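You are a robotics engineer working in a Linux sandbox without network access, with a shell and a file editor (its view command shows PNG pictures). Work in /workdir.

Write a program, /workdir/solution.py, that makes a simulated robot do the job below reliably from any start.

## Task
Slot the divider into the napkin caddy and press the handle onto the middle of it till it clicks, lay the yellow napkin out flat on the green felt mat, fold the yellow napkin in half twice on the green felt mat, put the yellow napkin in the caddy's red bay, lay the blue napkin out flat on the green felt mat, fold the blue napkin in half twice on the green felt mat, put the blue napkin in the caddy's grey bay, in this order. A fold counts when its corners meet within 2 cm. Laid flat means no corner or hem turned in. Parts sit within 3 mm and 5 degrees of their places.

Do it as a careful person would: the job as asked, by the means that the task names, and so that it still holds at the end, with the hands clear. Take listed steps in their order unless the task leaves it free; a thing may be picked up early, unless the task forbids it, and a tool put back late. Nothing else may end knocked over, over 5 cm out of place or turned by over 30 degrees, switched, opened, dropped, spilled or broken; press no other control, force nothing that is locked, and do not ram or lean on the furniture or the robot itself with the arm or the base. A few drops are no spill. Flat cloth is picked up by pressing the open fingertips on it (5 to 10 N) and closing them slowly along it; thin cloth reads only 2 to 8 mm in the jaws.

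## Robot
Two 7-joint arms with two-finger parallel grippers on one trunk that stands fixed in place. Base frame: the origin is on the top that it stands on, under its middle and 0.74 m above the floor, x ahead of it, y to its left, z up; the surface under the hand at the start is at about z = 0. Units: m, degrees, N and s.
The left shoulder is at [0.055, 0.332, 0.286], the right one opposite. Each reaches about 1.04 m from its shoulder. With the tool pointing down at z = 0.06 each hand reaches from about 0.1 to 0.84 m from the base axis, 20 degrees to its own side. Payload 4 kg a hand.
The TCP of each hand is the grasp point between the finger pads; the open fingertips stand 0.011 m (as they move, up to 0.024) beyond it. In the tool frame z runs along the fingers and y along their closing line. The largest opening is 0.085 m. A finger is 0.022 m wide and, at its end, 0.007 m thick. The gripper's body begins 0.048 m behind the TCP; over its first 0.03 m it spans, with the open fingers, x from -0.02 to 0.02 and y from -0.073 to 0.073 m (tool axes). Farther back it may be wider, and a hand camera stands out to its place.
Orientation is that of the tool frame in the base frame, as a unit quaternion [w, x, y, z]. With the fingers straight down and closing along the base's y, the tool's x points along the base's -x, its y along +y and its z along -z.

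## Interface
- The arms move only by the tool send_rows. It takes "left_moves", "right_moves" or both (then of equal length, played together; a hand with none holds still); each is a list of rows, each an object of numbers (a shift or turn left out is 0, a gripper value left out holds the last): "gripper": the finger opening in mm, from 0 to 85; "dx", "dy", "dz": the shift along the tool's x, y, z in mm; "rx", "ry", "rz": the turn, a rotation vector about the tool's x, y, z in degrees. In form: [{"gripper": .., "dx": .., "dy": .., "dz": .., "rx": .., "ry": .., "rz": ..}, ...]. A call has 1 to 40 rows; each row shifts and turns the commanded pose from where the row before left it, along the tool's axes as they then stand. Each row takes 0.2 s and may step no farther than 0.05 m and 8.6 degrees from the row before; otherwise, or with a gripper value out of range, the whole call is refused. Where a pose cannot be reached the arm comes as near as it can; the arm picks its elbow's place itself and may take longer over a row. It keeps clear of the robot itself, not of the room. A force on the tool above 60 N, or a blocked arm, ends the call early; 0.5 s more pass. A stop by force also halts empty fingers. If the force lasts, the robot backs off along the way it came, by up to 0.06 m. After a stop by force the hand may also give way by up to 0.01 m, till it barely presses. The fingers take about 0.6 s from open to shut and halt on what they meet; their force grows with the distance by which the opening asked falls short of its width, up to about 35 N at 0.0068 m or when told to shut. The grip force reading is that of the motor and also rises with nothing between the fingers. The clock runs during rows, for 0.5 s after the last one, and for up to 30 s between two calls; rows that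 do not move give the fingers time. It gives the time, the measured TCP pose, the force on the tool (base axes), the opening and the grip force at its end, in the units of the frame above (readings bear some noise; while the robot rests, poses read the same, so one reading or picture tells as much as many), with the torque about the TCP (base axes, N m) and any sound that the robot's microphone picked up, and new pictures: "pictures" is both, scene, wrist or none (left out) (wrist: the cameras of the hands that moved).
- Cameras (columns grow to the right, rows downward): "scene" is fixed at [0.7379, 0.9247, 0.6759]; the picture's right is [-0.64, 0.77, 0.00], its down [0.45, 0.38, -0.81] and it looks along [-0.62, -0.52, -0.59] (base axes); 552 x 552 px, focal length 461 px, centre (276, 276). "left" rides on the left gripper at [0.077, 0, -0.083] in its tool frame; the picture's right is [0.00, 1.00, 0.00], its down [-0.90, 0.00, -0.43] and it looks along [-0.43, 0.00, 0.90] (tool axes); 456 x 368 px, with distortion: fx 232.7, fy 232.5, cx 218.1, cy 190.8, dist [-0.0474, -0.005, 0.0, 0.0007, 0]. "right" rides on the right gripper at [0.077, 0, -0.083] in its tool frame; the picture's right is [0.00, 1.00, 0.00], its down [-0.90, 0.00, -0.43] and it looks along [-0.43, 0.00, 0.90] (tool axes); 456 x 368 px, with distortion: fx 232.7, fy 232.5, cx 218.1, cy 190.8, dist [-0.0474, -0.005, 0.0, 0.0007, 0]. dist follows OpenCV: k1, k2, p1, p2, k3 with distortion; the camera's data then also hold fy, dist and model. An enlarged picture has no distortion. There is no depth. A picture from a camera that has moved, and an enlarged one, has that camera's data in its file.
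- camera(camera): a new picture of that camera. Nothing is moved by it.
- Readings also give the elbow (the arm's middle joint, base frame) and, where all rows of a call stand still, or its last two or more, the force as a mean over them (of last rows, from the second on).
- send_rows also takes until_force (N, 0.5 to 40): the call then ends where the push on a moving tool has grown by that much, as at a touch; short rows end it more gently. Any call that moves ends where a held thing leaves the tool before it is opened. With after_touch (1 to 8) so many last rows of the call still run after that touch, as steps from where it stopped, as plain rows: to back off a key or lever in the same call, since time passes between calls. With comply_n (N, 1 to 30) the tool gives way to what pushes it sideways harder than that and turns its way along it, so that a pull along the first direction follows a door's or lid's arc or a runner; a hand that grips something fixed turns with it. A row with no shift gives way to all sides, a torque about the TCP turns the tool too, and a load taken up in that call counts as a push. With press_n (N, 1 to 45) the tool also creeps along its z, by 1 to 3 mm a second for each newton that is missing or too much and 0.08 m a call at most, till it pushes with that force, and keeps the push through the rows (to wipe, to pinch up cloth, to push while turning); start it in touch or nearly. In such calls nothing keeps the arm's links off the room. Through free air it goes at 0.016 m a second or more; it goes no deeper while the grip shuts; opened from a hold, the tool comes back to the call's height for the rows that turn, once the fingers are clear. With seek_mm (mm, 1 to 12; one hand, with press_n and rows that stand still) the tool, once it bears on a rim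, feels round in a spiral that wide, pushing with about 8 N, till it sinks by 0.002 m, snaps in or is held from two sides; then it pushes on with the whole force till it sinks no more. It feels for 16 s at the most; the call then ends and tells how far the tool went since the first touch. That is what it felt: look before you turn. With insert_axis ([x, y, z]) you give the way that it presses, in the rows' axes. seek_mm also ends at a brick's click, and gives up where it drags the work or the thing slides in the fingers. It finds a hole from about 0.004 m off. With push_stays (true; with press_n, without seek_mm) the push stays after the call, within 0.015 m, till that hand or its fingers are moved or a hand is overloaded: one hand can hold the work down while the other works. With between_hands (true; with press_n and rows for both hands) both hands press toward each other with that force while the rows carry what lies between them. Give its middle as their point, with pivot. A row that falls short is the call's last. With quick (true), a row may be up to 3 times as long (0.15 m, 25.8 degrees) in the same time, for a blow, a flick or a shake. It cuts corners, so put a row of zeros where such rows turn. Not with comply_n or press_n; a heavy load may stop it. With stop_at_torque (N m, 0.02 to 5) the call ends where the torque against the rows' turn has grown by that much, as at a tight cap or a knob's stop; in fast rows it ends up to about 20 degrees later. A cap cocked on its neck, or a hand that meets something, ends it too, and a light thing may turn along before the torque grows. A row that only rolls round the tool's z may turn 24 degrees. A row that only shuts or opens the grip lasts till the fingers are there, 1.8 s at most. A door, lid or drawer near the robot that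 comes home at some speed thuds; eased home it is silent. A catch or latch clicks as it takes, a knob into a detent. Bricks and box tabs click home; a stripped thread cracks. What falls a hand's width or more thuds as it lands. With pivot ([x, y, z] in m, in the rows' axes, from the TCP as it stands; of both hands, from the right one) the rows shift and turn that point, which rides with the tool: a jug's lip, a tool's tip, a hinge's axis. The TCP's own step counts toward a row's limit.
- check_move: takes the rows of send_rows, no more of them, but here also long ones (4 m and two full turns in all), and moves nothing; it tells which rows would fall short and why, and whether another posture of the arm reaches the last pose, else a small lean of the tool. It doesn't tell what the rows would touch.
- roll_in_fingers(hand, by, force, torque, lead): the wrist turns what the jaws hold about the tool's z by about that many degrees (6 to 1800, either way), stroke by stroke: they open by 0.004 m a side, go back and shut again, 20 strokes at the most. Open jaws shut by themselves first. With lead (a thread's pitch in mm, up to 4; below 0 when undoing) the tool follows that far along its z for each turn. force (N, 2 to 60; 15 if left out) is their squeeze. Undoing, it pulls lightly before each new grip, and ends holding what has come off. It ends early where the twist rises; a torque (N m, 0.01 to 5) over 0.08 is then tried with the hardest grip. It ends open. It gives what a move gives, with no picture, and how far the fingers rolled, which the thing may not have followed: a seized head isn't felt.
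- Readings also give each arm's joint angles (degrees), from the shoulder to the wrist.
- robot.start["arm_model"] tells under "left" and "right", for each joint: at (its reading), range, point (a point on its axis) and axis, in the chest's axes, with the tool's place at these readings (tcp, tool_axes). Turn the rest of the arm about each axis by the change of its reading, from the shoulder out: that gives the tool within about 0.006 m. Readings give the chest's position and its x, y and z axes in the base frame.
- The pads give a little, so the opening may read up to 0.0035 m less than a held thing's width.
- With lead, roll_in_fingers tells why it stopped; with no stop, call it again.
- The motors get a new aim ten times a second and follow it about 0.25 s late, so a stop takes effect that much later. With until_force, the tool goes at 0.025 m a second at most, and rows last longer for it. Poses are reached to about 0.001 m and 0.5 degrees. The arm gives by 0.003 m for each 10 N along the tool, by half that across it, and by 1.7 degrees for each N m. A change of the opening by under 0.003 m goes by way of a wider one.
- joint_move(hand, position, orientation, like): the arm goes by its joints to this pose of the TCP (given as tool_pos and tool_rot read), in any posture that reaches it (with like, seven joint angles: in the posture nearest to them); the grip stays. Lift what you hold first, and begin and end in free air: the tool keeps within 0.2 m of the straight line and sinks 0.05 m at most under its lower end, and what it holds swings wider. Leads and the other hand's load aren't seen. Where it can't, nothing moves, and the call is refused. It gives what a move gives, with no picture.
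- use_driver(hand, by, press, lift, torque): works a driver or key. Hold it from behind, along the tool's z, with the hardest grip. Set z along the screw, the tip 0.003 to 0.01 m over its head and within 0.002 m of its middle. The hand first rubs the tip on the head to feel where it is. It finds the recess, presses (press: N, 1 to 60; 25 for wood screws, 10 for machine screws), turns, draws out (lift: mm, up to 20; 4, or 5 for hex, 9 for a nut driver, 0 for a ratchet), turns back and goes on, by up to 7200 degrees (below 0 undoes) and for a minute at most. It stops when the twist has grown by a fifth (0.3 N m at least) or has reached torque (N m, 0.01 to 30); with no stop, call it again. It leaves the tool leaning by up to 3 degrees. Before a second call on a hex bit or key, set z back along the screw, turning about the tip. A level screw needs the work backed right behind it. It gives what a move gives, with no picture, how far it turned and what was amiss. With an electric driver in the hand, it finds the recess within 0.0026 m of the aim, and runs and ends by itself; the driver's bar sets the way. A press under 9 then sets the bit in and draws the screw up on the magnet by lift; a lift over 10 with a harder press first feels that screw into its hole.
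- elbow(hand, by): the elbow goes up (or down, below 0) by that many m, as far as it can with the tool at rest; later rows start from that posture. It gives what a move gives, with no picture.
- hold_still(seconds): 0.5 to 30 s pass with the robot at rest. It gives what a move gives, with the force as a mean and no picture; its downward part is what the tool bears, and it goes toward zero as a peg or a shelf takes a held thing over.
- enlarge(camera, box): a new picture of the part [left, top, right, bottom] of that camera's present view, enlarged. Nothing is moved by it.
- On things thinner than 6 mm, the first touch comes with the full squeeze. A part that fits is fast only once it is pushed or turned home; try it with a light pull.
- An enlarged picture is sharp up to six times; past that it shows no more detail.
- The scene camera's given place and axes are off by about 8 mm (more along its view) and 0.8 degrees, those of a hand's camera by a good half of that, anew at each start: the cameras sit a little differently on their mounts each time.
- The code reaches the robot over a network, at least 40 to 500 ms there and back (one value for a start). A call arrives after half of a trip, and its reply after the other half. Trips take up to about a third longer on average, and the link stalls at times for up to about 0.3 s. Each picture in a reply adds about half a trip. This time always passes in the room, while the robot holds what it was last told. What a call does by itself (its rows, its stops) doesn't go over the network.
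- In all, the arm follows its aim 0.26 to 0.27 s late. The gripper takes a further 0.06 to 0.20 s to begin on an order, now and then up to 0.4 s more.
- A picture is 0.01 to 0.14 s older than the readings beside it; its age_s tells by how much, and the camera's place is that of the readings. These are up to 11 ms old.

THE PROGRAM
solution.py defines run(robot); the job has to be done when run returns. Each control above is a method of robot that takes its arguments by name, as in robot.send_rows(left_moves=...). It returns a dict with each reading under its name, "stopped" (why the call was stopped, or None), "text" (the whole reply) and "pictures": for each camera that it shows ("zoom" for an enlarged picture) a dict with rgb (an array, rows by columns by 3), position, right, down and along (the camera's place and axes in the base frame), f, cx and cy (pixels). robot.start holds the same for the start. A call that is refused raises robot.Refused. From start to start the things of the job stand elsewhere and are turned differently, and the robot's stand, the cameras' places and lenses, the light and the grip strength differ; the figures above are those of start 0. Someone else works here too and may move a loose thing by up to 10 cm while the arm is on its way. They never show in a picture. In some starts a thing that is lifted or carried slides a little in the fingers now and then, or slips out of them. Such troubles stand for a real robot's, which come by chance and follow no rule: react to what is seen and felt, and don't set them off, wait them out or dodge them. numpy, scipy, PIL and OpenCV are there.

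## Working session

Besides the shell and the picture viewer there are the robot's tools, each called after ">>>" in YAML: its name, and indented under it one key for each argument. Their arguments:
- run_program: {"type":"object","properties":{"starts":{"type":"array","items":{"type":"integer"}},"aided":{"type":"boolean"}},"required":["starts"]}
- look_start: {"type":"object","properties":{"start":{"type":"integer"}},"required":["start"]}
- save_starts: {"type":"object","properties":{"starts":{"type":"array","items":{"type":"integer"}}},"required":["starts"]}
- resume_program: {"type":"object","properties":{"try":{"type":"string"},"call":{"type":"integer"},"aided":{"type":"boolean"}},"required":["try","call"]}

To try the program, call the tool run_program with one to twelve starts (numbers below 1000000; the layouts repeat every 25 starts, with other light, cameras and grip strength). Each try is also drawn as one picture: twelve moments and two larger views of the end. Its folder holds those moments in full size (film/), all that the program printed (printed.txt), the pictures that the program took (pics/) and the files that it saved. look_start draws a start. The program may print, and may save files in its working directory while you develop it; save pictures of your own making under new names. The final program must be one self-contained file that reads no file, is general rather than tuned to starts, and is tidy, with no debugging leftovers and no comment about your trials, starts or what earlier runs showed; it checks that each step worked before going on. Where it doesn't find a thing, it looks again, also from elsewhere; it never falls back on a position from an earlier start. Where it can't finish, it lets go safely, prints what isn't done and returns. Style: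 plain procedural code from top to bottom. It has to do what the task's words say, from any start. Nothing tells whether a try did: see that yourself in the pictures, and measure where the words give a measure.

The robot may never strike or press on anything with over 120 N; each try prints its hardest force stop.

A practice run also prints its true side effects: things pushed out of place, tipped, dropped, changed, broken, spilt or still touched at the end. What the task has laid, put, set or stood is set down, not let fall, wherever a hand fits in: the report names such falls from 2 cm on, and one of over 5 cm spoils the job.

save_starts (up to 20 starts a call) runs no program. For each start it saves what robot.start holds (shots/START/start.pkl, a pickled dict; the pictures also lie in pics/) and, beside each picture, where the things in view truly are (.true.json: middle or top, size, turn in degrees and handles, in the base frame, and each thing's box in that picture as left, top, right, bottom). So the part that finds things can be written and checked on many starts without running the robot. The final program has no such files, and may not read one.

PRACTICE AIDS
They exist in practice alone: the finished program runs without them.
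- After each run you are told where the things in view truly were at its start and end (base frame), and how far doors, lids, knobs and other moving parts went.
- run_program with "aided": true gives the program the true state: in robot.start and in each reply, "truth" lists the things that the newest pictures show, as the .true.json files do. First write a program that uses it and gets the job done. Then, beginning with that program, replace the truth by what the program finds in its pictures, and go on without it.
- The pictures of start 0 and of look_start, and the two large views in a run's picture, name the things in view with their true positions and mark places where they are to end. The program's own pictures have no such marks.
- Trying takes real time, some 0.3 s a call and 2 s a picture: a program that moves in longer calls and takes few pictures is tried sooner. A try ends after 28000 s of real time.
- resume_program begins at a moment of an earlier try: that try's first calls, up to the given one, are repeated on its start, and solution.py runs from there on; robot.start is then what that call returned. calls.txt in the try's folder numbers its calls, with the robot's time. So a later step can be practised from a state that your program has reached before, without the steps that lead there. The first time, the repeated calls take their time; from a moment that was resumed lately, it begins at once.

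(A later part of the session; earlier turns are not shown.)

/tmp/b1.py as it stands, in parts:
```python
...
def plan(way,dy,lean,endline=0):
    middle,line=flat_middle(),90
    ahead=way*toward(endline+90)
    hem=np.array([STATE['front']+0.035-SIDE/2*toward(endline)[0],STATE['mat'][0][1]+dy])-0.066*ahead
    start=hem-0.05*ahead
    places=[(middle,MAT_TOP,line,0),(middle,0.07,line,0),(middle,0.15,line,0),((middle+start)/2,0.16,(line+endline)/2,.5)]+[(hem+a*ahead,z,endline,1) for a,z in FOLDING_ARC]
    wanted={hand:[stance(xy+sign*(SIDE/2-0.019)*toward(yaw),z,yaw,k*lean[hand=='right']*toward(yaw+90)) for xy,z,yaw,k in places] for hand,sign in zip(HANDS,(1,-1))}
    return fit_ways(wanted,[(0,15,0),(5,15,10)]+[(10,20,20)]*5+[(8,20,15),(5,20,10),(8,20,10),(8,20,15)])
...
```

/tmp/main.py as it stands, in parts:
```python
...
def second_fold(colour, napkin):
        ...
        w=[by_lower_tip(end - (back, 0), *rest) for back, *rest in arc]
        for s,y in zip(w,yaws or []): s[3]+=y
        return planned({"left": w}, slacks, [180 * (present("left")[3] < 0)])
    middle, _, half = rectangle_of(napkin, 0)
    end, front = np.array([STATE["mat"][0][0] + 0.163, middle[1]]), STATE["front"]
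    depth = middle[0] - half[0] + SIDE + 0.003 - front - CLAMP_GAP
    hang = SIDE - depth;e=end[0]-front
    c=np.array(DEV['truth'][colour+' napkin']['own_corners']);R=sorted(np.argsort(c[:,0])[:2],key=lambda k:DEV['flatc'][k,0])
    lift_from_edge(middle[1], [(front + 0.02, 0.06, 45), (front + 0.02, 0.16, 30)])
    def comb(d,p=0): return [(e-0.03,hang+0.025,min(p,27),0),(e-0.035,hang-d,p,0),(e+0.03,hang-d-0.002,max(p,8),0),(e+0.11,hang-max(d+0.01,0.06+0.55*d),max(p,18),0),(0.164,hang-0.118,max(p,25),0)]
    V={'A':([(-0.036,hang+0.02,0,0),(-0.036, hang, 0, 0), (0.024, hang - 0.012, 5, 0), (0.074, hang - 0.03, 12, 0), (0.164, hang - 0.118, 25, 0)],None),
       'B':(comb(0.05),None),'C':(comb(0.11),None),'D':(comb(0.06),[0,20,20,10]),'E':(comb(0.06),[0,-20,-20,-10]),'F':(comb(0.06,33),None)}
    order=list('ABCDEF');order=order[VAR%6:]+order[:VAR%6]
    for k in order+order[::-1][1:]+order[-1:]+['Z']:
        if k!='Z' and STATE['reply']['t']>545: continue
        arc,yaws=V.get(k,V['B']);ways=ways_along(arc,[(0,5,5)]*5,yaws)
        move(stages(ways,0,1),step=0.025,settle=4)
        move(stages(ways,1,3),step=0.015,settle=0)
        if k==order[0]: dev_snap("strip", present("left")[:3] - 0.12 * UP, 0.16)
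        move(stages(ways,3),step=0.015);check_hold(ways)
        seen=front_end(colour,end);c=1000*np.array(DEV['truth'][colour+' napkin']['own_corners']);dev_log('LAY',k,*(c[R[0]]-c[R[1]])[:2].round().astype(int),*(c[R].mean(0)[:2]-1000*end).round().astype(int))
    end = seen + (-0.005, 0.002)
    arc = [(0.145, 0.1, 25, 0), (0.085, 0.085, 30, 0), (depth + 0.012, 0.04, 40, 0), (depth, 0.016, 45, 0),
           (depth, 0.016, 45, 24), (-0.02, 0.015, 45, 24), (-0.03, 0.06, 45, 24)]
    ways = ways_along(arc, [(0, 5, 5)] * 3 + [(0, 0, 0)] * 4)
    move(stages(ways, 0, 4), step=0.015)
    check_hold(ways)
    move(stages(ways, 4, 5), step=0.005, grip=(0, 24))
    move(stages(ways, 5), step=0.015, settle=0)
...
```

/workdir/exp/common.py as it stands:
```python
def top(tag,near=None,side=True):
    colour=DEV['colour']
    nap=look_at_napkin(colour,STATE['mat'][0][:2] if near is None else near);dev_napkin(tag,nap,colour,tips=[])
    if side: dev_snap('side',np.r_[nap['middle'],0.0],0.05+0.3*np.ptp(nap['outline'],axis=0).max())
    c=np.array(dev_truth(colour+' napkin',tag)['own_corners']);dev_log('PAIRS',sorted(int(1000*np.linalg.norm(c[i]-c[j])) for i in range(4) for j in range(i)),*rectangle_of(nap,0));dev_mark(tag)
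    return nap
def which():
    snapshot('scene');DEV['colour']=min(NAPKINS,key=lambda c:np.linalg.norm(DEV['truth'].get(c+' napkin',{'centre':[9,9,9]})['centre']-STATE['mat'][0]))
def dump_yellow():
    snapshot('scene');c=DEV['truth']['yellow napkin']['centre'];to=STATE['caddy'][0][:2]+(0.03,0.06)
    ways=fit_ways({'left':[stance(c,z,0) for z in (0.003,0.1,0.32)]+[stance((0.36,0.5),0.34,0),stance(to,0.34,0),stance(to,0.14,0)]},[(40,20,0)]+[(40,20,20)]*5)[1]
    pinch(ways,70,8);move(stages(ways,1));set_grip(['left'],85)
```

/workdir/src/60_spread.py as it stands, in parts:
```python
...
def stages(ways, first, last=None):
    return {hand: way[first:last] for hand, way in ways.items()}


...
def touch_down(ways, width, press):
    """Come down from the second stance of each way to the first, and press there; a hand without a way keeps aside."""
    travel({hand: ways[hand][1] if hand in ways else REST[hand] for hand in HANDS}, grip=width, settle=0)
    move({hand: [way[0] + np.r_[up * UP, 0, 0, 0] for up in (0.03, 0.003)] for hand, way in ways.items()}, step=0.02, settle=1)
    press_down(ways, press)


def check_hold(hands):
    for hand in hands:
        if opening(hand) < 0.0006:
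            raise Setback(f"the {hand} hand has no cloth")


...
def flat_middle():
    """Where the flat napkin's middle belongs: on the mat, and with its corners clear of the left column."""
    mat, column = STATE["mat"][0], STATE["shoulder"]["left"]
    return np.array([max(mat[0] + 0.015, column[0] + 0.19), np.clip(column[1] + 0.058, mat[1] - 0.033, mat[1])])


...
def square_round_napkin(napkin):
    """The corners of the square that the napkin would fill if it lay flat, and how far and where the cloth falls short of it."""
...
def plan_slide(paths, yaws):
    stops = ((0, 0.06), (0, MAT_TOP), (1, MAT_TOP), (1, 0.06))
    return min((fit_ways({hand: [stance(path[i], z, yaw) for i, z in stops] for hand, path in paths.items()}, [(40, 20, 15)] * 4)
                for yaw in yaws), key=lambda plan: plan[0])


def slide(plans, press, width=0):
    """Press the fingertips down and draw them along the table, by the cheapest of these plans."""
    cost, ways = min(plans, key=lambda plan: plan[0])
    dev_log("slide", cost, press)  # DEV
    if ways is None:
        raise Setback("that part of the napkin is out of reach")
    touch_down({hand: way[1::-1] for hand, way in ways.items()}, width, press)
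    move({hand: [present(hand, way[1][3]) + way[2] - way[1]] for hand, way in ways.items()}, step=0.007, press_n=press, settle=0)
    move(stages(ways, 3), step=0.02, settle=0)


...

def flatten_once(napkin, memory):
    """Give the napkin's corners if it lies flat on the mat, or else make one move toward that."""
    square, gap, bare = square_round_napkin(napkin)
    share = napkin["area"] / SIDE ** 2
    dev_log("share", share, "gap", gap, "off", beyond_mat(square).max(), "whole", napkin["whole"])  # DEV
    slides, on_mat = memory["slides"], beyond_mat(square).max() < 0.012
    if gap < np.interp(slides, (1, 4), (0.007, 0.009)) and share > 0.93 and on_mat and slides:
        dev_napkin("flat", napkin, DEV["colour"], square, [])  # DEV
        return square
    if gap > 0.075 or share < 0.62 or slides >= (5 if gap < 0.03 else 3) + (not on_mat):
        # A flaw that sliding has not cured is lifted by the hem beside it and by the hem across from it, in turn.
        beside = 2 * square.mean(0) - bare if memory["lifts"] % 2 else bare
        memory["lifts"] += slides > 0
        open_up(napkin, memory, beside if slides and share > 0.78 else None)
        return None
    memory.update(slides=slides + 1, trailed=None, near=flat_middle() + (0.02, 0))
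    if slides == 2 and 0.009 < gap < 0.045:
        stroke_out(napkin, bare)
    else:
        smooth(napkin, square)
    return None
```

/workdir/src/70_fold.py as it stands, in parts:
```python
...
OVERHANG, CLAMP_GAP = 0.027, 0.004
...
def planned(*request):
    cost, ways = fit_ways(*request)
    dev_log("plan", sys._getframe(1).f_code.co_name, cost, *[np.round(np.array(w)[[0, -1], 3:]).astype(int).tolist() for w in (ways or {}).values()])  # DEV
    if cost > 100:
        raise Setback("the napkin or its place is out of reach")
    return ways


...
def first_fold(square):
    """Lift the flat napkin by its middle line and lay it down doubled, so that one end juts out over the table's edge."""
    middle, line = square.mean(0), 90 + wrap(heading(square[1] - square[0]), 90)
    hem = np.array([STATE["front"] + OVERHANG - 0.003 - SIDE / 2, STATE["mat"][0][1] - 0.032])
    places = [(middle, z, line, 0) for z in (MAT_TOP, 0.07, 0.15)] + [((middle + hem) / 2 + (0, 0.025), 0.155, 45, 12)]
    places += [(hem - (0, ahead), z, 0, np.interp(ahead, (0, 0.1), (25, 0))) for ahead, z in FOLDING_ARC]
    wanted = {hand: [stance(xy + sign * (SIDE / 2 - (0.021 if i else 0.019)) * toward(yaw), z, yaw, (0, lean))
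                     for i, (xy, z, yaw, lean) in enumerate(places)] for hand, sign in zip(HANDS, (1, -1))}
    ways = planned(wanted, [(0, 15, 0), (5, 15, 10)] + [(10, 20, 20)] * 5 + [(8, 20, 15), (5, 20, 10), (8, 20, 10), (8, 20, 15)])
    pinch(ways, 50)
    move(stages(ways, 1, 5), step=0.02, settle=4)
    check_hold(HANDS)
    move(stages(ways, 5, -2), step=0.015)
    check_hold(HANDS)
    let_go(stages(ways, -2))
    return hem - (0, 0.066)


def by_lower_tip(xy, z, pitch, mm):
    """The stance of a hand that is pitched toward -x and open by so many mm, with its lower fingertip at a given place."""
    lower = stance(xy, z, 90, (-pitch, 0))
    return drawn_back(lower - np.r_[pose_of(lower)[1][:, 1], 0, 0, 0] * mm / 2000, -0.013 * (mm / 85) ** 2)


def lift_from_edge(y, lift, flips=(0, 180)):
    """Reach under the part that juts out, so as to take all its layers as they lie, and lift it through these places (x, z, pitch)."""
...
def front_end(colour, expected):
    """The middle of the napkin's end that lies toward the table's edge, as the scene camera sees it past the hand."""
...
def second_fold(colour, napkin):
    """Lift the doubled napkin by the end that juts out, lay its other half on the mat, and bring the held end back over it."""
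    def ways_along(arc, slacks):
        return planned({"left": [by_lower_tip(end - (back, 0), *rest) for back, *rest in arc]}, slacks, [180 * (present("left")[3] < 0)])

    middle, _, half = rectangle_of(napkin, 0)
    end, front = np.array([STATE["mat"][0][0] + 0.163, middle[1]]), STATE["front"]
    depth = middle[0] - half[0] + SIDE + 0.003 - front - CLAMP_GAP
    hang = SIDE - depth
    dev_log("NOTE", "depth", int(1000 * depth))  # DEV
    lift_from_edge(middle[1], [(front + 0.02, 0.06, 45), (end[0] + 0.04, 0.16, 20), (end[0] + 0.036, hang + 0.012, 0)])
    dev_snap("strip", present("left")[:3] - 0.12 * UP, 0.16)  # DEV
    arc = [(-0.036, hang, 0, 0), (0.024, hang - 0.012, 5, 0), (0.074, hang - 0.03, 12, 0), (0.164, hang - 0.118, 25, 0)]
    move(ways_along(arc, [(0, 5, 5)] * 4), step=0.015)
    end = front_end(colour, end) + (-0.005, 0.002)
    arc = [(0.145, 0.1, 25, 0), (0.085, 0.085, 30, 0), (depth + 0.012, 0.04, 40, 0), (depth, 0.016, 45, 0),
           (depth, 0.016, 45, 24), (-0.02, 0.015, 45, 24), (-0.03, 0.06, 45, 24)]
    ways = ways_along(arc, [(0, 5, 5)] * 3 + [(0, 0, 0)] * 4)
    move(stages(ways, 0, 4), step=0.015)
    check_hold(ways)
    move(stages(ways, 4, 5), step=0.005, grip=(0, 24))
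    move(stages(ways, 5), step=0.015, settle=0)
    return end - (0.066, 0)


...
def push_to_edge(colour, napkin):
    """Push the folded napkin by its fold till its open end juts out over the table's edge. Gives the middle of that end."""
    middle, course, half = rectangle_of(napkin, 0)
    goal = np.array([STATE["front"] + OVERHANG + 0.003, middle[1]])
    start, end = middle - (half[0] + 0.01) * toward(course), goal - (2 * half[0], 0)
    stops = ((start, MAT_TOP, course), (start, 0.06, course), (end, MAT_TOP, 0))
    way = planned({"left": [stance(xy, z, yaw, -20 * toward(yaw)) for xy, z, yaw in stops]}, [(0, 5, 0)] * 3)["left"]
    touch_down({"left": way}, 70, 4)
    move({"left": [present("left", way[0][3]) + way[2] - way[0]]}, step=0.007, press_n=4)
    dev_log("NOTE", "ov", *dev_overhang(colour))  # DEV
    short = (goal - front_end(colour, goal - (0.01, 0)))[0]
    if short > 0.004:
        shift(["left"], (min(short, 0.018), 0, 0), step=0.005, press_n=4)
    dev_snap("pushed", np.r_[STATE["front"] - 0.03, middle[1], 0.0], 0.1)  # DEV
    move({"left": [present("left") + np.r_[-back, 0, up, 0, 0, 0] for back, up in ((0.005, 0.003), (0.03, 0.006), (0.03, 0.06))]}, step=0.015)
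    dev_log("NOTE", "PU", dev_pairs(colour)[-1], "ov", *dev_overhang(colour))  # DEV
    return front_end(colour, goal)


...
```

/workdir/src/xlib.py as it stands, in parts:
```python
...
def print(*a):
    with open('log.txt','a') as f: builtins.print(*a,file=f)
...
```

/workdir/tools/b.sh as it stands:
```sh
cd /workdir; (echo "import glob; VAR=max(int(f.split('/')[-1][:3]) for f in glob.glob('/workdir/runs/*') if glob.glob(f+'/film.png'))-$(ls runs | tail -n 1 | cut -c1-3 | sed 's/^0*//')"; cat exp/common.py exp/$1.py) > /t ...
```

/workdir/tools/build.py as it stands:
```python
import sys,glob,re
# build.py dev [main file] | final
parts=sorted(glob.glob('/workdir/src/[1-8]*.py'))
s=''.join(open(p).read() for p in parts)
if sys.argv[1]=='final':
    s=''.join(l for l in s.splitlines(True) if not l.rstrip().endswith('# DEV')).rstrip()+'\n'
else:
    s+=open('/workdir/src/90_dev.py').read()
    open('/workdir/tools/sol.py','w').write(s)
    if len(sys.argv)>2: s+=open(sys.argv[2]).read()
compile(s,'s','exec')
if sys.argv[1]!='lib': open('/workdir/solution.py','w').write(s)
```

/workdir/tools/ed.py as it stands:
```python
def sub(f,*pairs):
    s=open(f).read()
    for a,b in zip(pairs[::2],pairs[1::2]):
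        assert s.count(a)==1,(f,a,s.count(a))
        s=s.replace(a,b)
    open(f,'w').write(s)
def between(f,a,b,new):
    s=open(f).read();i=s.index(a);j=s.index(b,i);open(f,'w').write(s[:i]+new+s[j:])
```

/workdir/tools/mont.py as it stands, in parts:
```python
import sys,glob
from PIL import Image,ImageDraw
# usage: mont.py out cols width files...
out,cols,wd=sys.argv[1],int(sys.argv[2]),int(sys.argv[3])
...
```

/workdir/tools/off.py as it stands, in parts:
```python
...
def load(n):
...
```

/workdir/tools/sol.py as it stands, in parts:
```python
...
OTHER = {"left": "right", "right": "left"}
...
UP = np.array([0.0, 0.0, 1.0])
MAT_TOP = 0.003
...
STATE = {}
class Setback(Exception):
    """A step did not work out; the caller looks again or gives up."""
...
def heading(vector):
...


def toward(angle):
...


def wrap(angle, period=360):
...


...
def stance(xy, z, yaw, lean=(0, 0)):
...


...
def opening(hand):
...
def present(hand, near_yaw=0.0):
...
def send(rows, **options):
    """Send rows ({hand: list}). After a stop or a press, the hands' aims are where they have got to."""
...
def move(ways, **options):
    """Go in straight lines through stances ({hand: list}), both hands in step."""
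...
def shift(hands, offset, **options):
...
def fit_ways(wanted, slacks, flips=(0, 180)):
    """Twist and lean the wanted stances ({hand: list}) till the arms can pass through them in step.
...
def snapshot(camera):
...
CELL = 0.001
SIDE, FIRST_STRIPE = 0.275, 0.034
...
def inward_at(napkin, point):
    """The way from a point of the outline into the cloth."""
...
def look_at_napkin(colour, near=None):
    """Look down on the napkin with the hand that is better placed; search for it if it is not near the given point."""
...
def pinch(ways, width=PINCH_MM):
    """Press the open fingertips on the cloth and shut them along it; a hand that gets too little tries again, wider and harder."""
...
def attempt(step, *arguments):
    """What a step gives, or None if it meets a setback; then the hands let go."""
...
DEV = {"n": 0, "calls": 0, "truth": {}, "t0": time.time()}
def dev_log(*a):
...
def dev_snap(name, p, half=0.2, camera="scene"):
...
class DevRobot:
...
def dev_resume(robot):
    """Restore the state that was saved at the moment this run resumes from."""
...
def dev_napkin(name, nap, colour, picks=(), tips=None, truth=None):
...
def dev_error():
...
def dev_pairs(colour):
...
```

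```bash
cd /workdir && cat tools/ed.py && cat > /tmp/e.py <<'EOF'
import sys; sys.path.insert(0,'tools')
from ed import *
f='src/70_fold.py'
sub(f,'''    middle, line = square.mean(0), 90 + wrap(heading(square[1] - square[0]), 90)
''','''    # The upper layer runs ahead a little as it is laid, most at the far end, so the fold is set off toward it.
    middle, line = square.mean(0) - (0.002, 0), 89.3 + wrap(heading(square[1] - square[0]), 90)
''',
'''    def ways_along(arc, slacks):
        return planned({"left": [by_lower_tip(end - (back, 0), *rest) for back, *rest in arc]}, slacks, [180 * (present("left")[3] < 0)])
''','''    def ways_along(arc, slacks):
        wanted = [by_lower_tip(end - (back, 0), z, pitch, mm) + (0, 0, 0, twist, 0, 0) for back, z, pitch, mm, twist in arc]
        return planned({"left": wanted}, slacks, [180 * (present("left")[3] < 0)])
''',
'''    lift_from_edge(middle[1], [(front + 0.02, 0.06, 45), (end[0] + 0.04, 0.16, 20), (end[0] + 0.036, hang + 0.012, 0)])
    dev_snap("strip", present("left")[:3] - 0.12 * UP, 0.16)  # DEV
    arc = [(-0.036, hang, 0, 0), (0.024, hang - 0.012, 5, 0), (0.074, hang - 0.03, 12, 0), (0.164, hang - 0.118, 25, 0)]
    move(ways_along(arc, [(0, 5, 5)] * 4), step=0.015)
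    end = front_end(colour, end) + (-0.005, 0.002)
    arc = [(0.145, 0.1, 25, 0), (0.085, 0.085, 30, 0), (depth + 0.012, 0.04, 40, 0), (depth, 0.016, 45, 0),
           (depth, 0.016, 45, 24), (-0.02, 0.015, 45, 24), (-0.03, 0.06, 45, 24)]
''','''    lift_from_edge(middle[1], [(front + 0.02, 0.06, 45), (front + 0.02, 0.16, 30)])
    # The loose end is lowered past the table's edge and drawn up over it, so that its two layers land flat and together.
    edge = end[0] - front
    arc = [(edge - 0.03, hang + 0.025, 0, 0, 0), (edge - 0.035, hang - 0.06, 0, 0, 20), (edge + 0.03, hang - 0.062, 8, 0, 20),
           (edge + 0.11, hang - 0.093, 18, 0, 10), (0.164, hang - 0.118, 25, 0, 0)]
    ways = ways_along(arc, [(0, 5, 5)] * 5)
    move(stages(ways, 0, 1), step=0.025, settle=4)
    move(stages(ways, 1), step=0.015)
    check_hold(ways)
    end = front_end(colour, end + 0.005) + (-0.006, 0.0045)
    arc = [(0.145, 0.1, 25, 0, 0), (0.085, 0.085, 30, 0, 0), (depth + 0.012, 0.04, 40, 0, 0), (depth, 0.016, 45, 0, 0),
           (depth, 0.016, 45, 24, 0), (-0.02, 0.015, 45, 24, 0), (-0.03, 0.06, 45, 24, 0)]
''',
'''STATE["front"] + OVERHANG + 0.003, middle[1]])''','''STATE["front"] + OVERHANG + 0.008, middle[1]])''',
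'''    short = (goal - front_end(colour, goal - (0.01, 0)))[0]
    if short > 0.004:
        shift(["left"], (min(short, 0.018), 0, 0), step=0.005, press_n=4)
''','''    for least, less in ((0.004, 0), (0.009, 0.003)):
        short = (goal - front_end(colour, goal - (0.01, 0)))[0]
        if short < least:
            break
        shift(["left"], (min(short, 0.02) - less, 0, 0), step=0.005, press_n=4)
''')
f='src/60_spread.py'
between(f,'def slide(plans','def flatten_once','''def slide(plans, press, holding=None):
    """Press the fingertips down and draw them along the table, by the cheapest of these plans; one hand may be holding still."""
    cost, ways = min(plans, key=lambda plan: plan[0])
    dev_log("slide", cost, press)  # DEV
    if ways is None:
        raise Setback("that part of the napkin is out of reach")
    touch_down({hand: way[1::-1] for hand, way in ways.items()}, 0, press)
    if holding:
        send({holding: [{"dz": 0.0}] * 4}, press_n=3 * press, push_stays=True)
    move({hand: [present(hand, way[1][3]) + way[2] - way[1]] for hand, way in ways.items() if hand != holding},
         step=0.007, press_n=press, settle=0)
    dev_snap("held", ways[OTHER[holding]][2][:3], 0.12) if holding else 0  # DEV
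    move(stages(ways, 3), step=0.02, settle=0)


def well_inside(napkin, point):
    """The place nearest to a point where the shut fingertips stand wholly on the cloth and over the table."""
    inner = cv2.erode(napkin["mask"].astype(np.uint8), cv2.getStructuringElement(cv2.MORPH_ELLIPSE, (37, 27)))
    inner = napkin["origin"] + CELL * np.argwhere(inner)[:, ::-1]
    inner = inner[inner[:, 0] < STATE["front"] - 0.018]
    return inner[np.linalg.norm(inner - point, axis=1).argmin()]


def stroke_out(napkin, bare, press=3):
    """Hold the napkin down with one hand, and with the other stroke a turned-in flap out toward the place that it leaves bare."""
    crease = napkin["outline"][np.linalg.norm(napkin["outline"] - bare, axis=1).argmin()]
    out = -inward_at(napkin, crease)
    path = crease - (0.008 + 0.5 * np.linalg.norm(bare - crease)) * out, bare + 0.025 * out
    hand, sign = ("left", 1) if bare[1] > napkin["middle"][1] else ("right", -1)
    hold = well_inside(napkin, crease - 0.07 * out - (0, sign * 0.16))
    dev_napkin("stroke", napkin, DEV["colour"], [*path, hold], [])  # DEV
    slide([plan_slide({hand: path, OTHER[hand]: (hold, hold)}, heading(out) + np.array([90, 0]))], press, OTHER[hand])


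def smooth(napkin, square):
    """Draw the napkin to or fro by two corners, spreading them: wrinkles come out, and what is tucked under rolls out behind."""
    home = flat_middle()
    stops = {-1: home[0] - SIDE / 2 + 0.016, 1: STATE["front"] - 0.018}
    way = 1 if square[:, 0].mean() < (stops[1] + stops[-1]) / 2 else -1
    starts = [well_inside(napkin, square[np.argmax(square @ (way, sign))]) for sign in (1, -1)]
    span = np.linalg.norm(starts[0] - starts[1])
    span += np.clip(0.6 * (SIDE - 0.023 - span), 0, 0.03)
    dev_napkin("slide", napkin, DEV["colour"], [*square, *starts], [])  # DEV
    side = home[1] - SIDE / 2 + 0.013
    slide([plan_slide({"left": (starts[0], (stops[way], side + span)), "right": (starts[1], (stops[way], side))}, (0, 90))], 3.5)


''')
EOF
python3 /tmp/e.py; grep -n "def flatten_once" -B3 -A3 src/60_spread.py
cat > exp/k.py <<'EOF'
def run(robot):
    robot=DevRobot(robot);dev_resume(robot);DEV['colour']='yellow'
    try:
        for press in (3,3,5,2,0):
            nap=look_at_napkin('yellow',flat_middle());square,gap,bare=square_round_napkin(nap);dev_pairs('yellow');dev_log('gap',gap);dev_napkin('now',nap,'yellow',square,[])
            if gap<0.011:
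                smooth(nap,square);nap=look_at_napkin('yellow',flat_middle());square,gap,bare=square_round_napkin(nap);dev_pairs('yellow');dev_log('gap',gap);dev_napkin('now',nap,'yellow',square,[]);break
            if press: attempt(stroke_out,nap,bare,press)
    except Exception: dev_error()
EOF
bash tools/b.sh k; grep -n "" runs/075_start931/calls.txt | sed -n 76,82p | cut -c1-150; ls runs/075_start931/state*
```

```text
def sub(f,*pairs):
    s=open(f).read()
    for a,b in zip(pairs[::2],pairs[1::2]):
        assert s.count(a)==1,(f,a,s.count(a))
        s=s.replace(a,b)
    open(f,'w').write(s)
def between(f,a,b,new):
    s=open(f).read();i=s.index(a);j=s.index(b,i);open(f,'w').write(s[:i]+new+s[j:])
264-    slide([plan_slide({"left": (starts[0], (stops[way], side + span)), "right": (starts[1], (stops[way], side))}, (0, 90))], 3.5)
265-
266-
267:def flatten_once(napkin, memory):
268-    """Give the napkin's corners if it lies flat on the mat, or else make one move toward that."""
269-    square, gap, bare = square_round_napkin(napkin)
270-    share = napkin["area"] / SIDE ** 2
03:59:27
76:76 228.0 s camera
77:77 228.9 s enlarge
78:78 234.4 s send_rows
79:79 236.8 s send_rows
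80:80 238.5 s send_rows
81:81 240.1 s send_rows
82:82 243.9 s send_rows
runs/075_start931/state_031.pkl
runs/075_start931/state_043.pkl
runs/075_start931/state_056.pkl
runs/075_start931/state_069.pkl
runs/075_start931/state_077.pkl
runs/075_start931/state_086.pkl
runs/075_start931/state_094.pkl
runs/075_start931/state_102.pkl
runs/075_start931/state_110.pkl
runs/075_start931/state_118.pkl
runs/075_start931/state_131.pkl
runs/075_start931/state_139.pkl
runs/075_start931/state_147.pkl
runs/075_start931/state_155.pkl
```

```bash
cd /workdir && python3 tools/build.py lib; cat /tmp/m.py | head -40; cat > /tmp/k.py <<'EOF'
import sys,pickle,time; sys.path.insert(0,'/workdir')
from lib import *
import lib
DEV['offline']=1
for f in ('075_start931/state_077','075_start937/state_087'):
    STATE.update(pickle.load(open('/workdir/runs/%s.pkl'%f,'rb')))
    for dx in (0,1):
        mid=flat_middle()+((STATE['front']-0.14-flat_middle()[0])*dx,0)
        s=''
        for a in range(0,360,45):
            out=toward(a);bare=mid+SIDE/2*np.sign(out.round(3))+(0,0.001);crease=bare-0.016*out
            path = crease - (0.008 + 0.5 * np.linalg.norm(bare - crease)) * out, bare + 0.025 * out
            hand, sign = ("left", 1) if bare[1] > mid[1] else ("right", -1)
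            hold=mid+np.clip(crease - 0.07 * out - (0, sign * 0.16)-mid,-0.122,0.122)
            s+=' %d:%.1f'%(a,plan_slide({hand: path, OTHER[hand]: (hold, hold)}, heading(out) + np.array([90, 0]))[0])
        print(mid,s)
EOF
python3 /tmp/k.py
```

```text
import sys;sys.path.insert(0,'/workdir/tools')
from mock import *
DEV['offline']=1;DEV['colour']='x';sol.refind_caddy=lambda v:None
sol.dev_log=lambda *a: print(a[1][:6],"%.0f"%a[2],end=' | ') if a[0]=='plan' else None
for n in map(int,sys.argv[1:]):
    mock(n);STATE['fitted']=2;note_caddy(STATE['caddy']);print('\n',n,end=' ')
    try:
        c=first_fold(flat_middle()+0.136*np.array([[1,1],[-1,1],[-1,-1],[1,-1]]));look_down('left',c,0.46,0)
        sol.front_end=lambda c,e:e;sol.rectangle_of=lambda n,k:(n,0,(0.137,0.066));c=second_fold('x',c);look_down('left',c,0.46,0)
        for col in NAPKINS:
            sol.rectangle_of=lambda n,k:(n,0,(0.069,0.066));stow(col,c);travel(REST)
    except Exception: print(err())Traceback (most recent call last):
  File "/tmp/k.py", line 2, in <module>
    from lib import *
ModuleNotFoundError: No module named 'lib'
```

```bash
cd /workdir && sed -i "s#^from lib import \*#sys.path.insert(0,'/workdir/tools');from mock import *#; /^import lib/d" /tmp/k.py; python3 /tmp/k.py; python3 /tmp/m.py 0 5 9 3
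```

```text
[0.2667 0.3769]  0:2.1 45:0.0 90:1.5 135:5.1 180:inf 225:9.4 270:0.6 315:0.4
[0.3337 0.3769]  0:1.2 45:0.6 90:0.2 135:4.0 180:11.0 225:1.0 270:0.3 315:0.6
[0.2499 0.3939]  0:2.1 45:0.2 90:0.6 135:6.1 180:inf 225:19.6 270:0.6 315:0.5
[0.282  0.3939]  0:2.4 45:0.6 90:0.5 135:3.0 180:17.1 225:5.9 270:0.5 315:0.2

 0 first_ 3 | lift_f 0 | ways_a 0 | ways_a 0 | plan_s 3 | push_t 0 | lift_f 0 | plan_s 3 | plan_s 0 | push_t 0 | lift_f 0 | plan_s 0 | 
 5 first_ 8 | lift_f 0 | ways_a 0 | ways_a 0 | plan_s 0 | push_t 1 | lift_f 2 | plan_s 0 | plan_s 1 | push_t 1 | lift_f 2 | plan_s 1 | 
 9 first_ 8 | lift_f 0 | ways_a 0 | ways_a 0 | plan_s 0 | push_t 1 | lift_f 2 | plan_s 0 | plan_s 1 | push_t 1 | lift_f 2 | plan_s 1 | 
 3 first_ 3 | lift_f 0 | ways_a 0 | ways_a 0 | plan_s 0 | push_t 0 | lift_f 0 | plan_s 0 | plan_s 1 | push_t 0 | lift_f 0 | plan_s 1 | 
```

>>> resume_program:
  try: "075_start931"
  call: 77
  aided: true

```text
start 931: the program ran to its end; ended at 337 s after 43 calls; force stops 0; side effects: none; picture: runs/076_start931/film.png
truly, at the start (base frame, m): napkin caddy middle [0.235, 0.677, 0.02], turned 93.0 degrees; caddy divider middle [0.15, 0.673, 0.044], turned 93.0 degrees; caddy handle middle [0.325, 0.682, 0.017], turned 103.0 degrees; yellow napkin middle [0.372, 0.165, 0.02], its own corners [[0.413, 0.069, 0.001], [0.431, 0.152, 0.001], [0.286, 0.242, 0.005], [0.305, 0.11, 0.001]], 30% lying open; green felt mat top [0.25, 0.375, 0.003], turned 90.0 degrees; caddy's red bay top [0.326, 0.682, 0.006], turned 93.0 degrees; blue napkin middle [0.127, 0.087, 0.017], its own corners [[0.132, 0.047, 0.001], [0.028, 0.117, 0.006], [0.069, 0.206, 0.005], [0.238, 0.091, 0.001]], 39% lying open; caddy's grey bay top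 [0.144, 0.673, 0.006], turned 93.0 degrees; teal sock middle [0.27, -0.11, 0.004], its own corners (two of the hem, then the upper outer ends) [[0.413, -0.142, 0.005], [0.276, -0.044, 0.005], [0.119, -0.122, 0.006], [0.147, -0.172, 0.007]], the middle of its top edge [0.299, -0.114, 0.001], 100% lying open; teal sock middle [0.27, -0.215, 0.004], its own corners (two of the hem, then the upper outer ends) [[0.413, -0.247, 0.005], [0.276, -0.149, 0.005], [0.119, -0.227, 0.006], [0.147, -0.277, 0.007]], the middle of its top edge [0.299, -0.219, 0.001], 100% lying open
truly, at the end (base frame, m): napkin caddy middle [0.235, 0.677, 0.02], turned 93.0 degrees; caddy divider middle [0.15, 0.673, 0.044], turned 93.0 degrees; caddy handle middle [0.145, 0.674, 0.058], turned 103.0 degrees; yellow napkin middle [0.193, 0.317, 0.004], its own corners [[0.297, 0.154, 0.001], [0.348, 0.423, 0.008], [0.102, 0.472, 0.004], [0.05, 0.223, 0.001]], 95% lying open; green felt mat top [0.25, 0.375, 0.003], turned 90.0 degrees; caddy's red bay top [0.326, 0.682, 0.006], turned 93.0 degrees; blue napkin middle [0.126, 0.087, 0.017], its own corners [[0.132, 0.047, 0.001], [0.028, 0.117, 0.006], [0.068, 0.205, 0.005], [0.238, 0.091, 0.001]], 39% lying open; teal sock middle [0.27, -0.11, 0.004], its own corners (two of the hem, then the upper outer ends) [[0.413, -0.142, 0.005], [0.276, -0.044, 0.005], [0.119, -0.122, 0.006], [0.147, -0.172, 0.007]], the middle of its top edge [0.299, -0.114, 0.001], 100% lying open; teal sock middle [0.27, -0.215, 0.004], its own corners (two of the hem, then the upper outer ends) [[0.413, -0.247, 0.005], [0.276, -0.149, 0.005], [0.119, -0.227, 0.006], [0.147, -0.277, 0.007]], the middle of its top edge [0.299, -0.219, 0.001], 100% lying open
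```

```bash
cd /workdir; r=$(ls -d runs/* | tail -n 1); cut -c1-220 $r/log.txt; cut -c1-260 $r/calls.log | head -30; python3 tools/mont.py a 4 400 $r/d/*.png
```

```text
[77 229s] RESUMED /workdir/runs/075_start931/state_077.pkl
[80 232s] TRUTH  yellow napkin [[0.404, 0.21, 0.004], [0.413, 0.484, 0.008], [0.141, 0.503, 0.004], [0.144, 0.244, 0.004]] 1.0 0.016 [0.272, 0.357, 0.004]
[80 232s] gap 0.016
[80 232s] slide 8.4534 3
[90 259s] TRUTH  yellow napkin [[0.377, 0.196, 0.004], [0.407, 0.468, 0.008], [0.141, 0.496, 0.004], [0.126, 0.244, 0.004]] 0.98 0.017 [0.259, 0.351, 0.004]
[90 259s] gap 0.0151
[90 259s] slide 11.2292 3
[100 284s] TRUTH  yellow napkin [[0.347, 0.18, 0.001], [0.401, 0.449, 0.008], [0.141, 0.497, 0.004], [0.101, 0.251, 0.004]] 0.98 0.017 [0.244, 0.345, 0.004]
[100 284s] gap 0.0144
[100 284s] slide 5.7751 5
[110 307s] TRUTH  yellow napkin [[0.347, 0.191, 0.004], [0.387, 0.46, 0.007], [0.121, 0.514, 0.004], [0.1, 0.256, 0.004]] 0.99 0.015 [0.234, 0.351, 0.004]
[110 307s] gap 0.021
[110 307s] slide 29.0601 2
[120 335s] TRUTH  yellow napkin [[0.297, 0.154, 0.001], [0.348, 0.423, 0.008], [0.102, 0.472, 0.004], [0.05, 0.223, 0.001]] 0.95 0.021 [0.193, 0.317, 0.004]
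[120 335s] gap 0.0424
78 232.2 look_at_napkin>look_down>travel [9]  L 211.5,537.4,328.0 w85.1 F0.1,0.6,-0.1 j8/-9 R 351.0,-100.3,244.7 w85.2 F0.2,0.0,-0.1 j12/8  
81 240.1 slide>touch_down>travel [22]  L 195.8,451.7,84.0 w0.0 F-0.4,0.1,0.6 j24/8 R 154.6,248.6,83.9 w0.0 F-0.2,-0.2,0.3 j48/22  
82 242.6 slide>touch_down>move [7]  L 195.9,452.1,30.1 w0.0 F-0.1,-1.1,0.5 j34/6 R 150.9,251.1,32.2 w0.0 F-0.5,0.6,-0.3 j50/15  
83 244.2 slide>touch_down>press_down [3] {'press_n': 3} L 195.5,451.8,27.8 w0.0 F-0.3,-0.4,4.6 j35/6 R 149.9,251.7,30.1 w0.0 F-0.1,-0.9,2.2 j51/14  
84 246.0 attempt>stroke_out>slide [4] {'press_n': 9, 'push_stays': True} L 195.5,451.8,27.7 w0.0 F1.8,0.8,9.0 j35/6  
85 249.3 stroke_out>slide>move [11] {'press_n': 3} R 107.5,215.7,28.3 w0.0 F2.6,0.8,3.0 j48/20  
87 252.6 stroke_out>slide>move [6]  L 196.4,453.3,82.8 w0.0 F-0.1,-0.3,0.2 j25/9 R 111.8,209.5,83.3 w0.0 F0.3,0.1,-0.5 j43/23  
88 258.7 look_at_napkin>look_down>travel [25]  L 372.5,376.5,353.4 w84.9 F-0.5,0.0,-0.5 j13/-24 R 351.1,-101.6,241.9 w85.1 F-0.4,0.2,-0.7 j12/7  
91 265.9 slide>touch_down>travel [19]  L 184.3,447.1,82.8 w0.1 F0.2,0.7,0.9 j24/8 R 136.0,248.5,83.1 w0.0 F0.0,-0.4,-0.4 j44/20  
92 268.3 slide>touch_down>move [7]  L 183.3,447.5,29.3 w0.1 F0.4,0.2,0.5 j34/6 R 131.0,253.3,31.7 w0.0 F0.1,-0.9,0.3 j49/17  
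93 270.0 slide>touch_down>press_down [3] {'press_n': 3} L 183.0,447.1,27.8 w0.1 F0.2,2.0,3.2 j34/6 R 130.7,254.0,30.1 w0.0 F0.2,-0.6,3.2 j49/17  
94 271.9 attempt>stroke_out>slide [4] {'press_n': 9, 'push_stays': True} L 183.0,447.2,27.7 w0.1 F1.4,1.4,9.0 j34/6  
95 275.3 stroke_out>slide>move [11] {'press_n': 3} R 83.9,222.3,29.0 w0.0 F1.3,0.5,1.0 j46/15  
97 278.4 stroke_out>slide>move [6]  L 183.4,448.7,83.9 w0.1 F0.3,0.1,0.7 j23/8 R 88.9,215.3,83.6 w0.0 F0.6,0.2,-0.1 j40/19  
98 284.1 look_at_napkin>look_down>travel [23]  L 373.9,379.1,353.6 w85.2 F0.3,0.1,-0.1 j13/-24 R 348.8,-101.1,243.1 w85.1 F0.5,-0.1,0.8 j12/6  
101 290.6 slide>touch_down>travel [14]  L 152.1,491.4,83.0 w0.0 F0.5,-0.3,0.4 j22/-3 R 194.8,282.6,83.6 w0.0 F0.8,0.5,0.3 j51/4  
102 293.0 slide>touch_down>move [7]  L 142.8,488.8,30.2 w0.0 F-0.5,0.4,-0.1 j34/-6 R 194.6,281.8,29.1 w0.0 F-1.2,0.3,-0.3 j55/3  
103 294.7 slide>touch_down>press_down [3] {'press_n': 5} L 142.8,488.7,29.2 w0.0 F-0.3,1.4,6.1 j34/-6 R 194.6,282.5,28.3 w0.0 F0.1,-3.0,6.9 j55/3  
104 296.6 attempt>stroke_out>slide [4] {'press_n': 15, 'push_stays': True} R 194.6,282.8,28.3 w0.0 F0.1,-6.0,14.0 j55/3  
105 299.1 stroke_out>slide>move [7] {'press_n': 5} L 119.4,508.6,29.3 w0.0 F5.0,-3.6,9.1 j35/-5  
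107 302.1 stroke_out>slide>move [6]  L 128.2,513.9,81.5 w0.0 F-0.2,-0.6,0.7 j23/0 R 193.3,281.1,80.1 w0.0 F0.6,0.0,0.4 j51/3  
108 307.0 look_at_napkin>look_down>travel [19]  L 371.2,376.1,353.1 w85.0 F0.5,-0.5,0.5 j12/-21 R 348.6,-100.4,240.8 w85.1 F-0.2,0.9,0.0 j12/6  
111 315.6 slide>touch_down>travel [24]  L 151.2,462.1,81.7 w0.1 F0.4,0.7,-0.6 j26/-1 R 109.9,245.1,76.5 w0.0 F-0.1,-0.1,1.3 j39/-4  
112 318.1 slide>touch_down>move [7]  L 145.1,456.8,30.7 w0.1 F0.5,-0.8,-0.1 j36/-2 R 114.4,250.0,28.2 w0.0 F-0.3,-2.9,6.4 j50/4  
113 319.8 slide>touch_down>press_down [3] {'press_n': 2} L 144.8,456.5,30.3 w0.1 F1.3,1.0,2.4 j36/-2 R 114.9,249.3,28.1 w0.0 F-1.0,-0.6,4.3 j50/4  
114 321.8 attempt>stroke_out>slide [4] {'press_n': 6, 'push_stays': True} L 144.8,456.5,30.2 w0.1 F1.5,1.6,6.5 j36/-2  
115 325.5 stroke_out>slide>move [11] {'press_n': 2} R 71.5,229.7,29.0 w0.0 F6.8,13.0,4.1 j46/-5  
117 328.7 stroke_out>slide>move [6]  L 150.4,462.6,80.9 w0.1 F-0.3,0.4,0.4 j26/-3 R 64.9,215.7,76.8 w0.0 F0.0,-0.6,0.1 j40/12  
118 335.4 look_at_napkin>look_down>travel [28]  L 370.9,377.7,353.3 w85.4 F0.2,-0.3,0.6 j12/-21 R 348.2,-98.0,240.0 w85.1 F0.1,-0.9,0.6 j12/-2  
```

View /workdir/view/a.png

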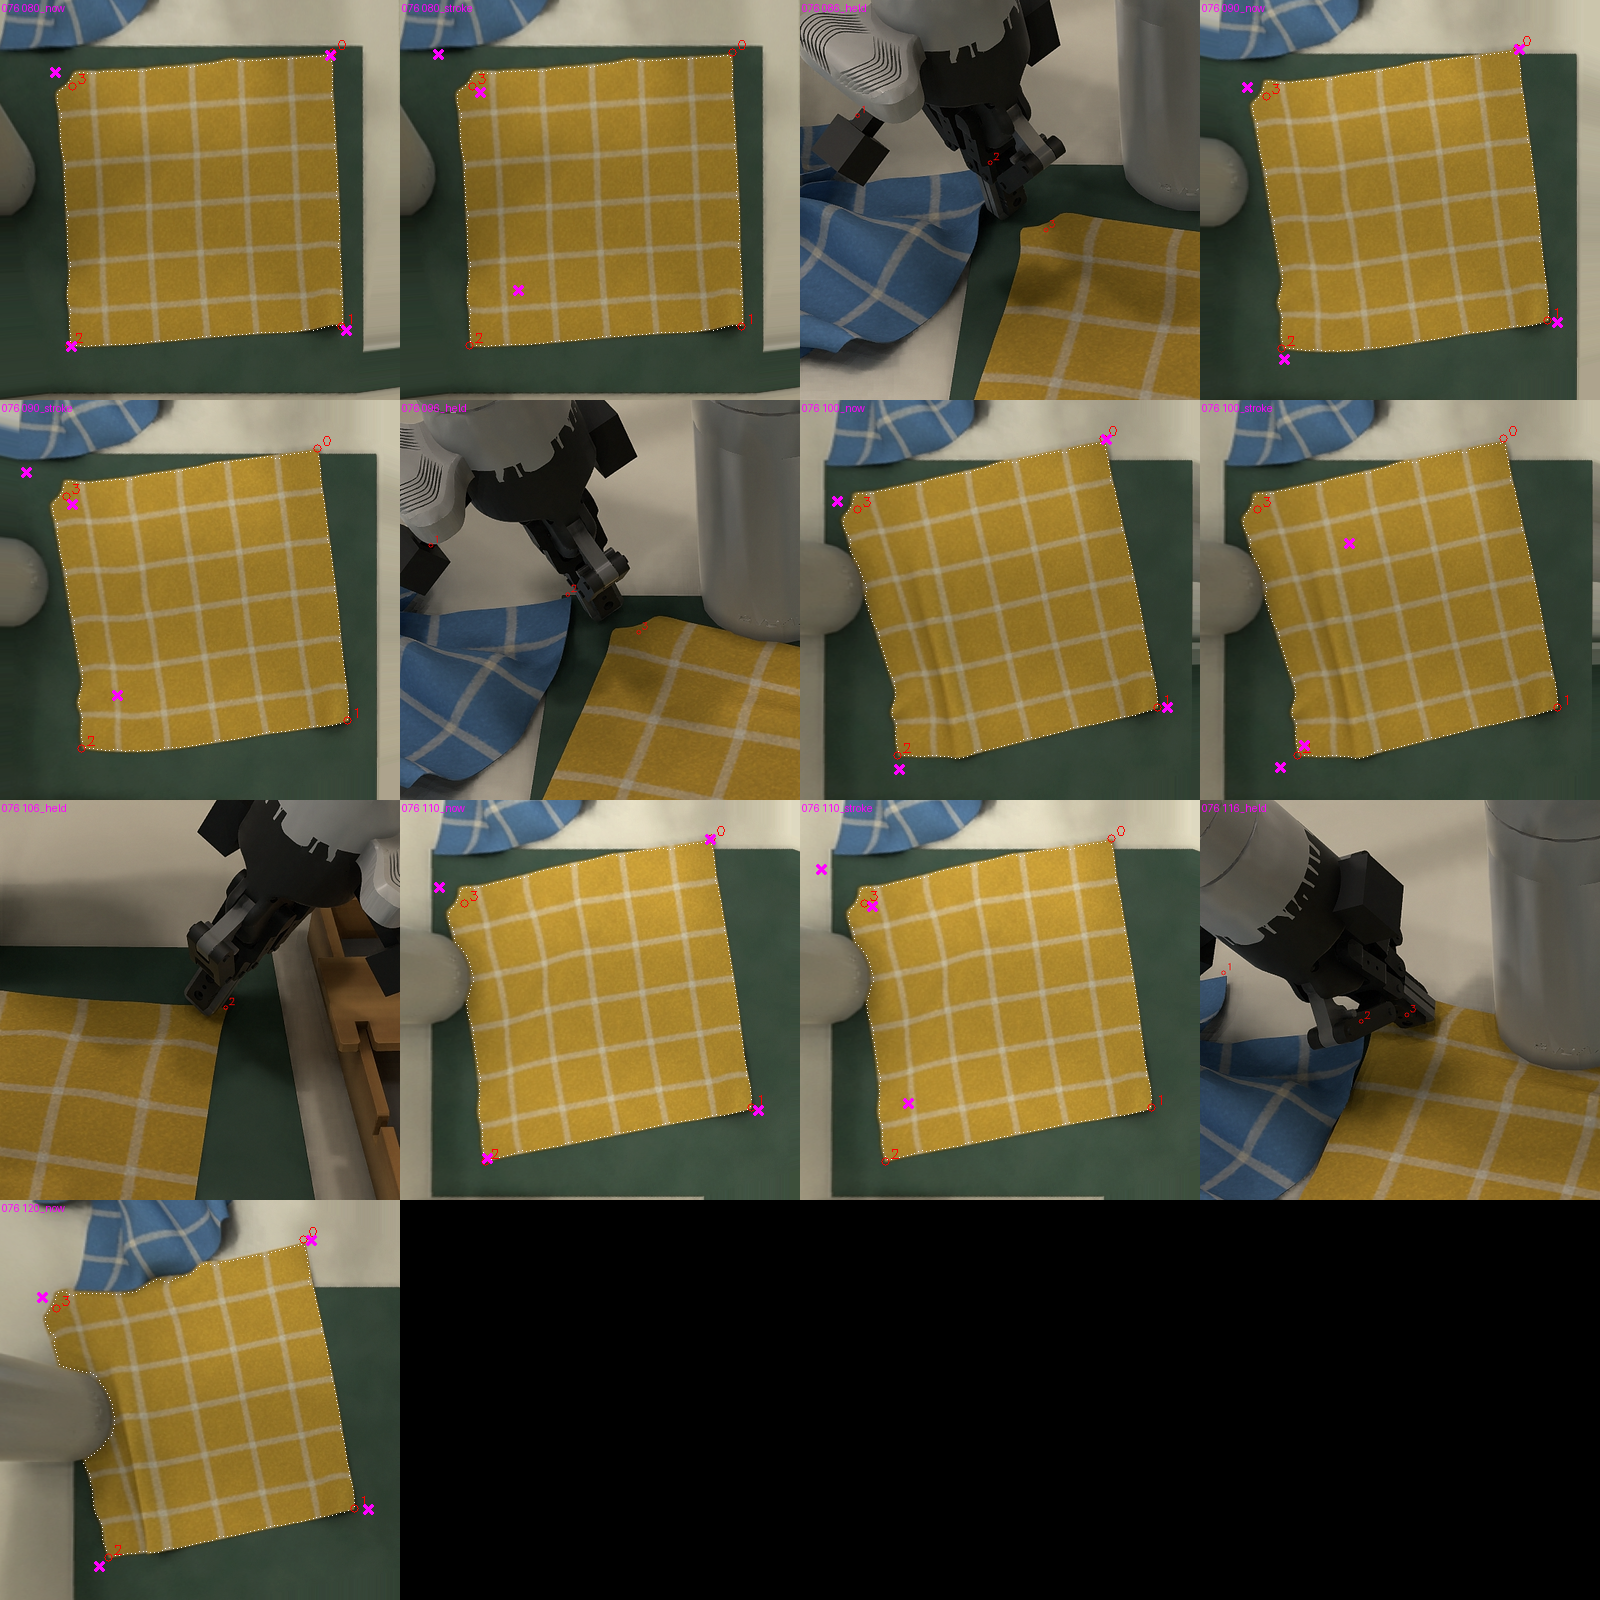

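```bash
cd /workdir && cat > exp/k.py <<'EOF'
def now(tag):
    snapshot('scene');c=np.array(DEV['truth']['yellow napkin']['own_corners']);dev_log(tag,(1000*(c[3]-c[0]-c[2]+c[1])).round(),c[3],opening('right'));dev_snap(tag,c[3],0.035);return c[3]
def run(robot):
    robot=DevRobot(robot);dev_resume(robot);DEV['colour']='yellow'
    try:
        c=now('start')[:2];inn=toward(42)
        slide([plan_slide({'right':(c-0.002*inn,c+0.035*inn)},(132,42))],3);shift(['right'],(0,-0.03,0.03));c=now('in')[:2]
        g=c+0.035*inn
        w=fit_ways({'right':[stance(g,z,42) for z in (MAT_TOP,0.06)]+[stance(g+(0.05,0.05),0.1,42),stance(g+(0.07,0.07),0.1,42+130)]},[(20,20,0)]*4)[1]
        pinch(w);now('pinched');move(stages(w,1,3));c=now('up');dev_snap('upr',c,0.035,'right');move(stages(w,3));c=now('turned');dev_snap('upr',c,0.035,'right')
    except Exception: dev_error()
EOF
bash tools/b.sh k
```

```text
04:11:12
```

>>> resume_program:
  try: "075_start931"
  call: 77
  aided: true

```text
start 931: the program ran to its end; ended at 278 s after 24 calls; force stops 0; side effects: yellow napkin is still touched; picture: runs/077_start931/film.png
truly, at the start (base frame, m): napkin caddy middle [0.235, 0.677, 0.02], turned 93.0 degrees; caddy divider middle [0.15, 0.673, 0.044], turned 93.0 degrees; caddy handle middle [0.325, 0.682, 0.017], turned 103.0 degrees; yellow napkin middle [0.372, 0.165, 0.02], its own corners [[0.413, 0.069, 0.001], [0.431, 0.152, 0.001], [0.286, 0.242, 0.005], [0.305, 0.11, 0.001]], 30% lying open; green felt mat top [0.25, 0.375, 0.003], turned 90.0 degrees; caddy's red bay top [0.326, 0.682, 0.006], turned 93.0 degrees; blue napkin middle [0.127, 0.087, 0.017], its own corners [[0.132, 0.047, 0.001], [0.028, 0.117, 0.006], [0.069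, 0.206, 0.005], [0.238, 0.091, 0.001]], 39% lying open; caddy's grey bay top [0.144, 0.673, 0.006], turned 93.0 degrees; teal sock middle [0.27, -0.11, 0.004], its own corners (two of the hem, then the upper outer ends) [[0.413, -0.142, 0.005], [0.276, -0.044, 0.005], [0.119, -0.122, 0.006], [0.147, -0.172, 0.007]], the middle of its top edge [0.299, -0.114, 0.001], 100% lying open; teal sock middle [0.27, -0.215, 0.004], its own corners (two of the hem, then the upper outer ends) [[0.413, -0.247, 0.005], [0.276, -0.149, 0.005], [0.119, -0.227, 0.006], [0.147, -0.277, 0.007]], the middle of its top edge [0.299, -0.219, 0.001], 100% lying open
truly, at the end (base frame, m): napkin caddy middle [0.235, 0.677, 0.02], turned 93.0 degrees; caddy divider middle [0.15, 0.673, 0.044], turned 93.0 degrees; caddy handle middle [0.145, 0.674, 0.058], turned 103.0 degrees; yellow napkin middle [0.292, 0.373, 0.023], its own corners [[0.389, 0.207, 0.009], [0.41, 0.48, 0.007], [0.14, 0.492, 0.017], [0.293, 0.323, 0.09]], 61% lying open; green felt mat top [0.25, 0.375, 0.003], turned 90.0 degrees; caddy's red bay top [0.326, 0.682, 0.006], turned 93.0 degrees; blue napkin middle [0.127, 0.087, 0.017], its own corners [[0.132, 0.047, 0.001], [0.028, 0.117, 0.006], [0.069, 0.206, 0.005], [0.238, 0.091, 0.001]], 39% lying open; caddy's grey bay top [0.144, 0.673, 0.006], turned 93.0 degrees
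```

```bash
cd /workdir; r=$(ls -d runs/* | tail -n 1); cut -c1-220 $r/log.txt; python3 tools/mont.py a 4 400 $r/d/*.png
```

```text
[77 229s] RESUMED /workdir/runs/075_start931/state_077.pkl
[78 229s] start [12. 15.  4.] [0.144 0.244 0.004] 0.0852
[79 229s] slide 1.4657 3
[86 247s] in [37. 36.  4.] [0.169 0.265 0.004] 0.0
[92 264s] pinched [42. 37. 22.] [0.157 0.257 0.023] 0.002
[95 268s] up [ 93.  89. 103.] [0.208 0.307 0.104] 0.002
[99 275s] turned [174. 104.  70.] [0.293 0.323 0.09 ] 0.002
```

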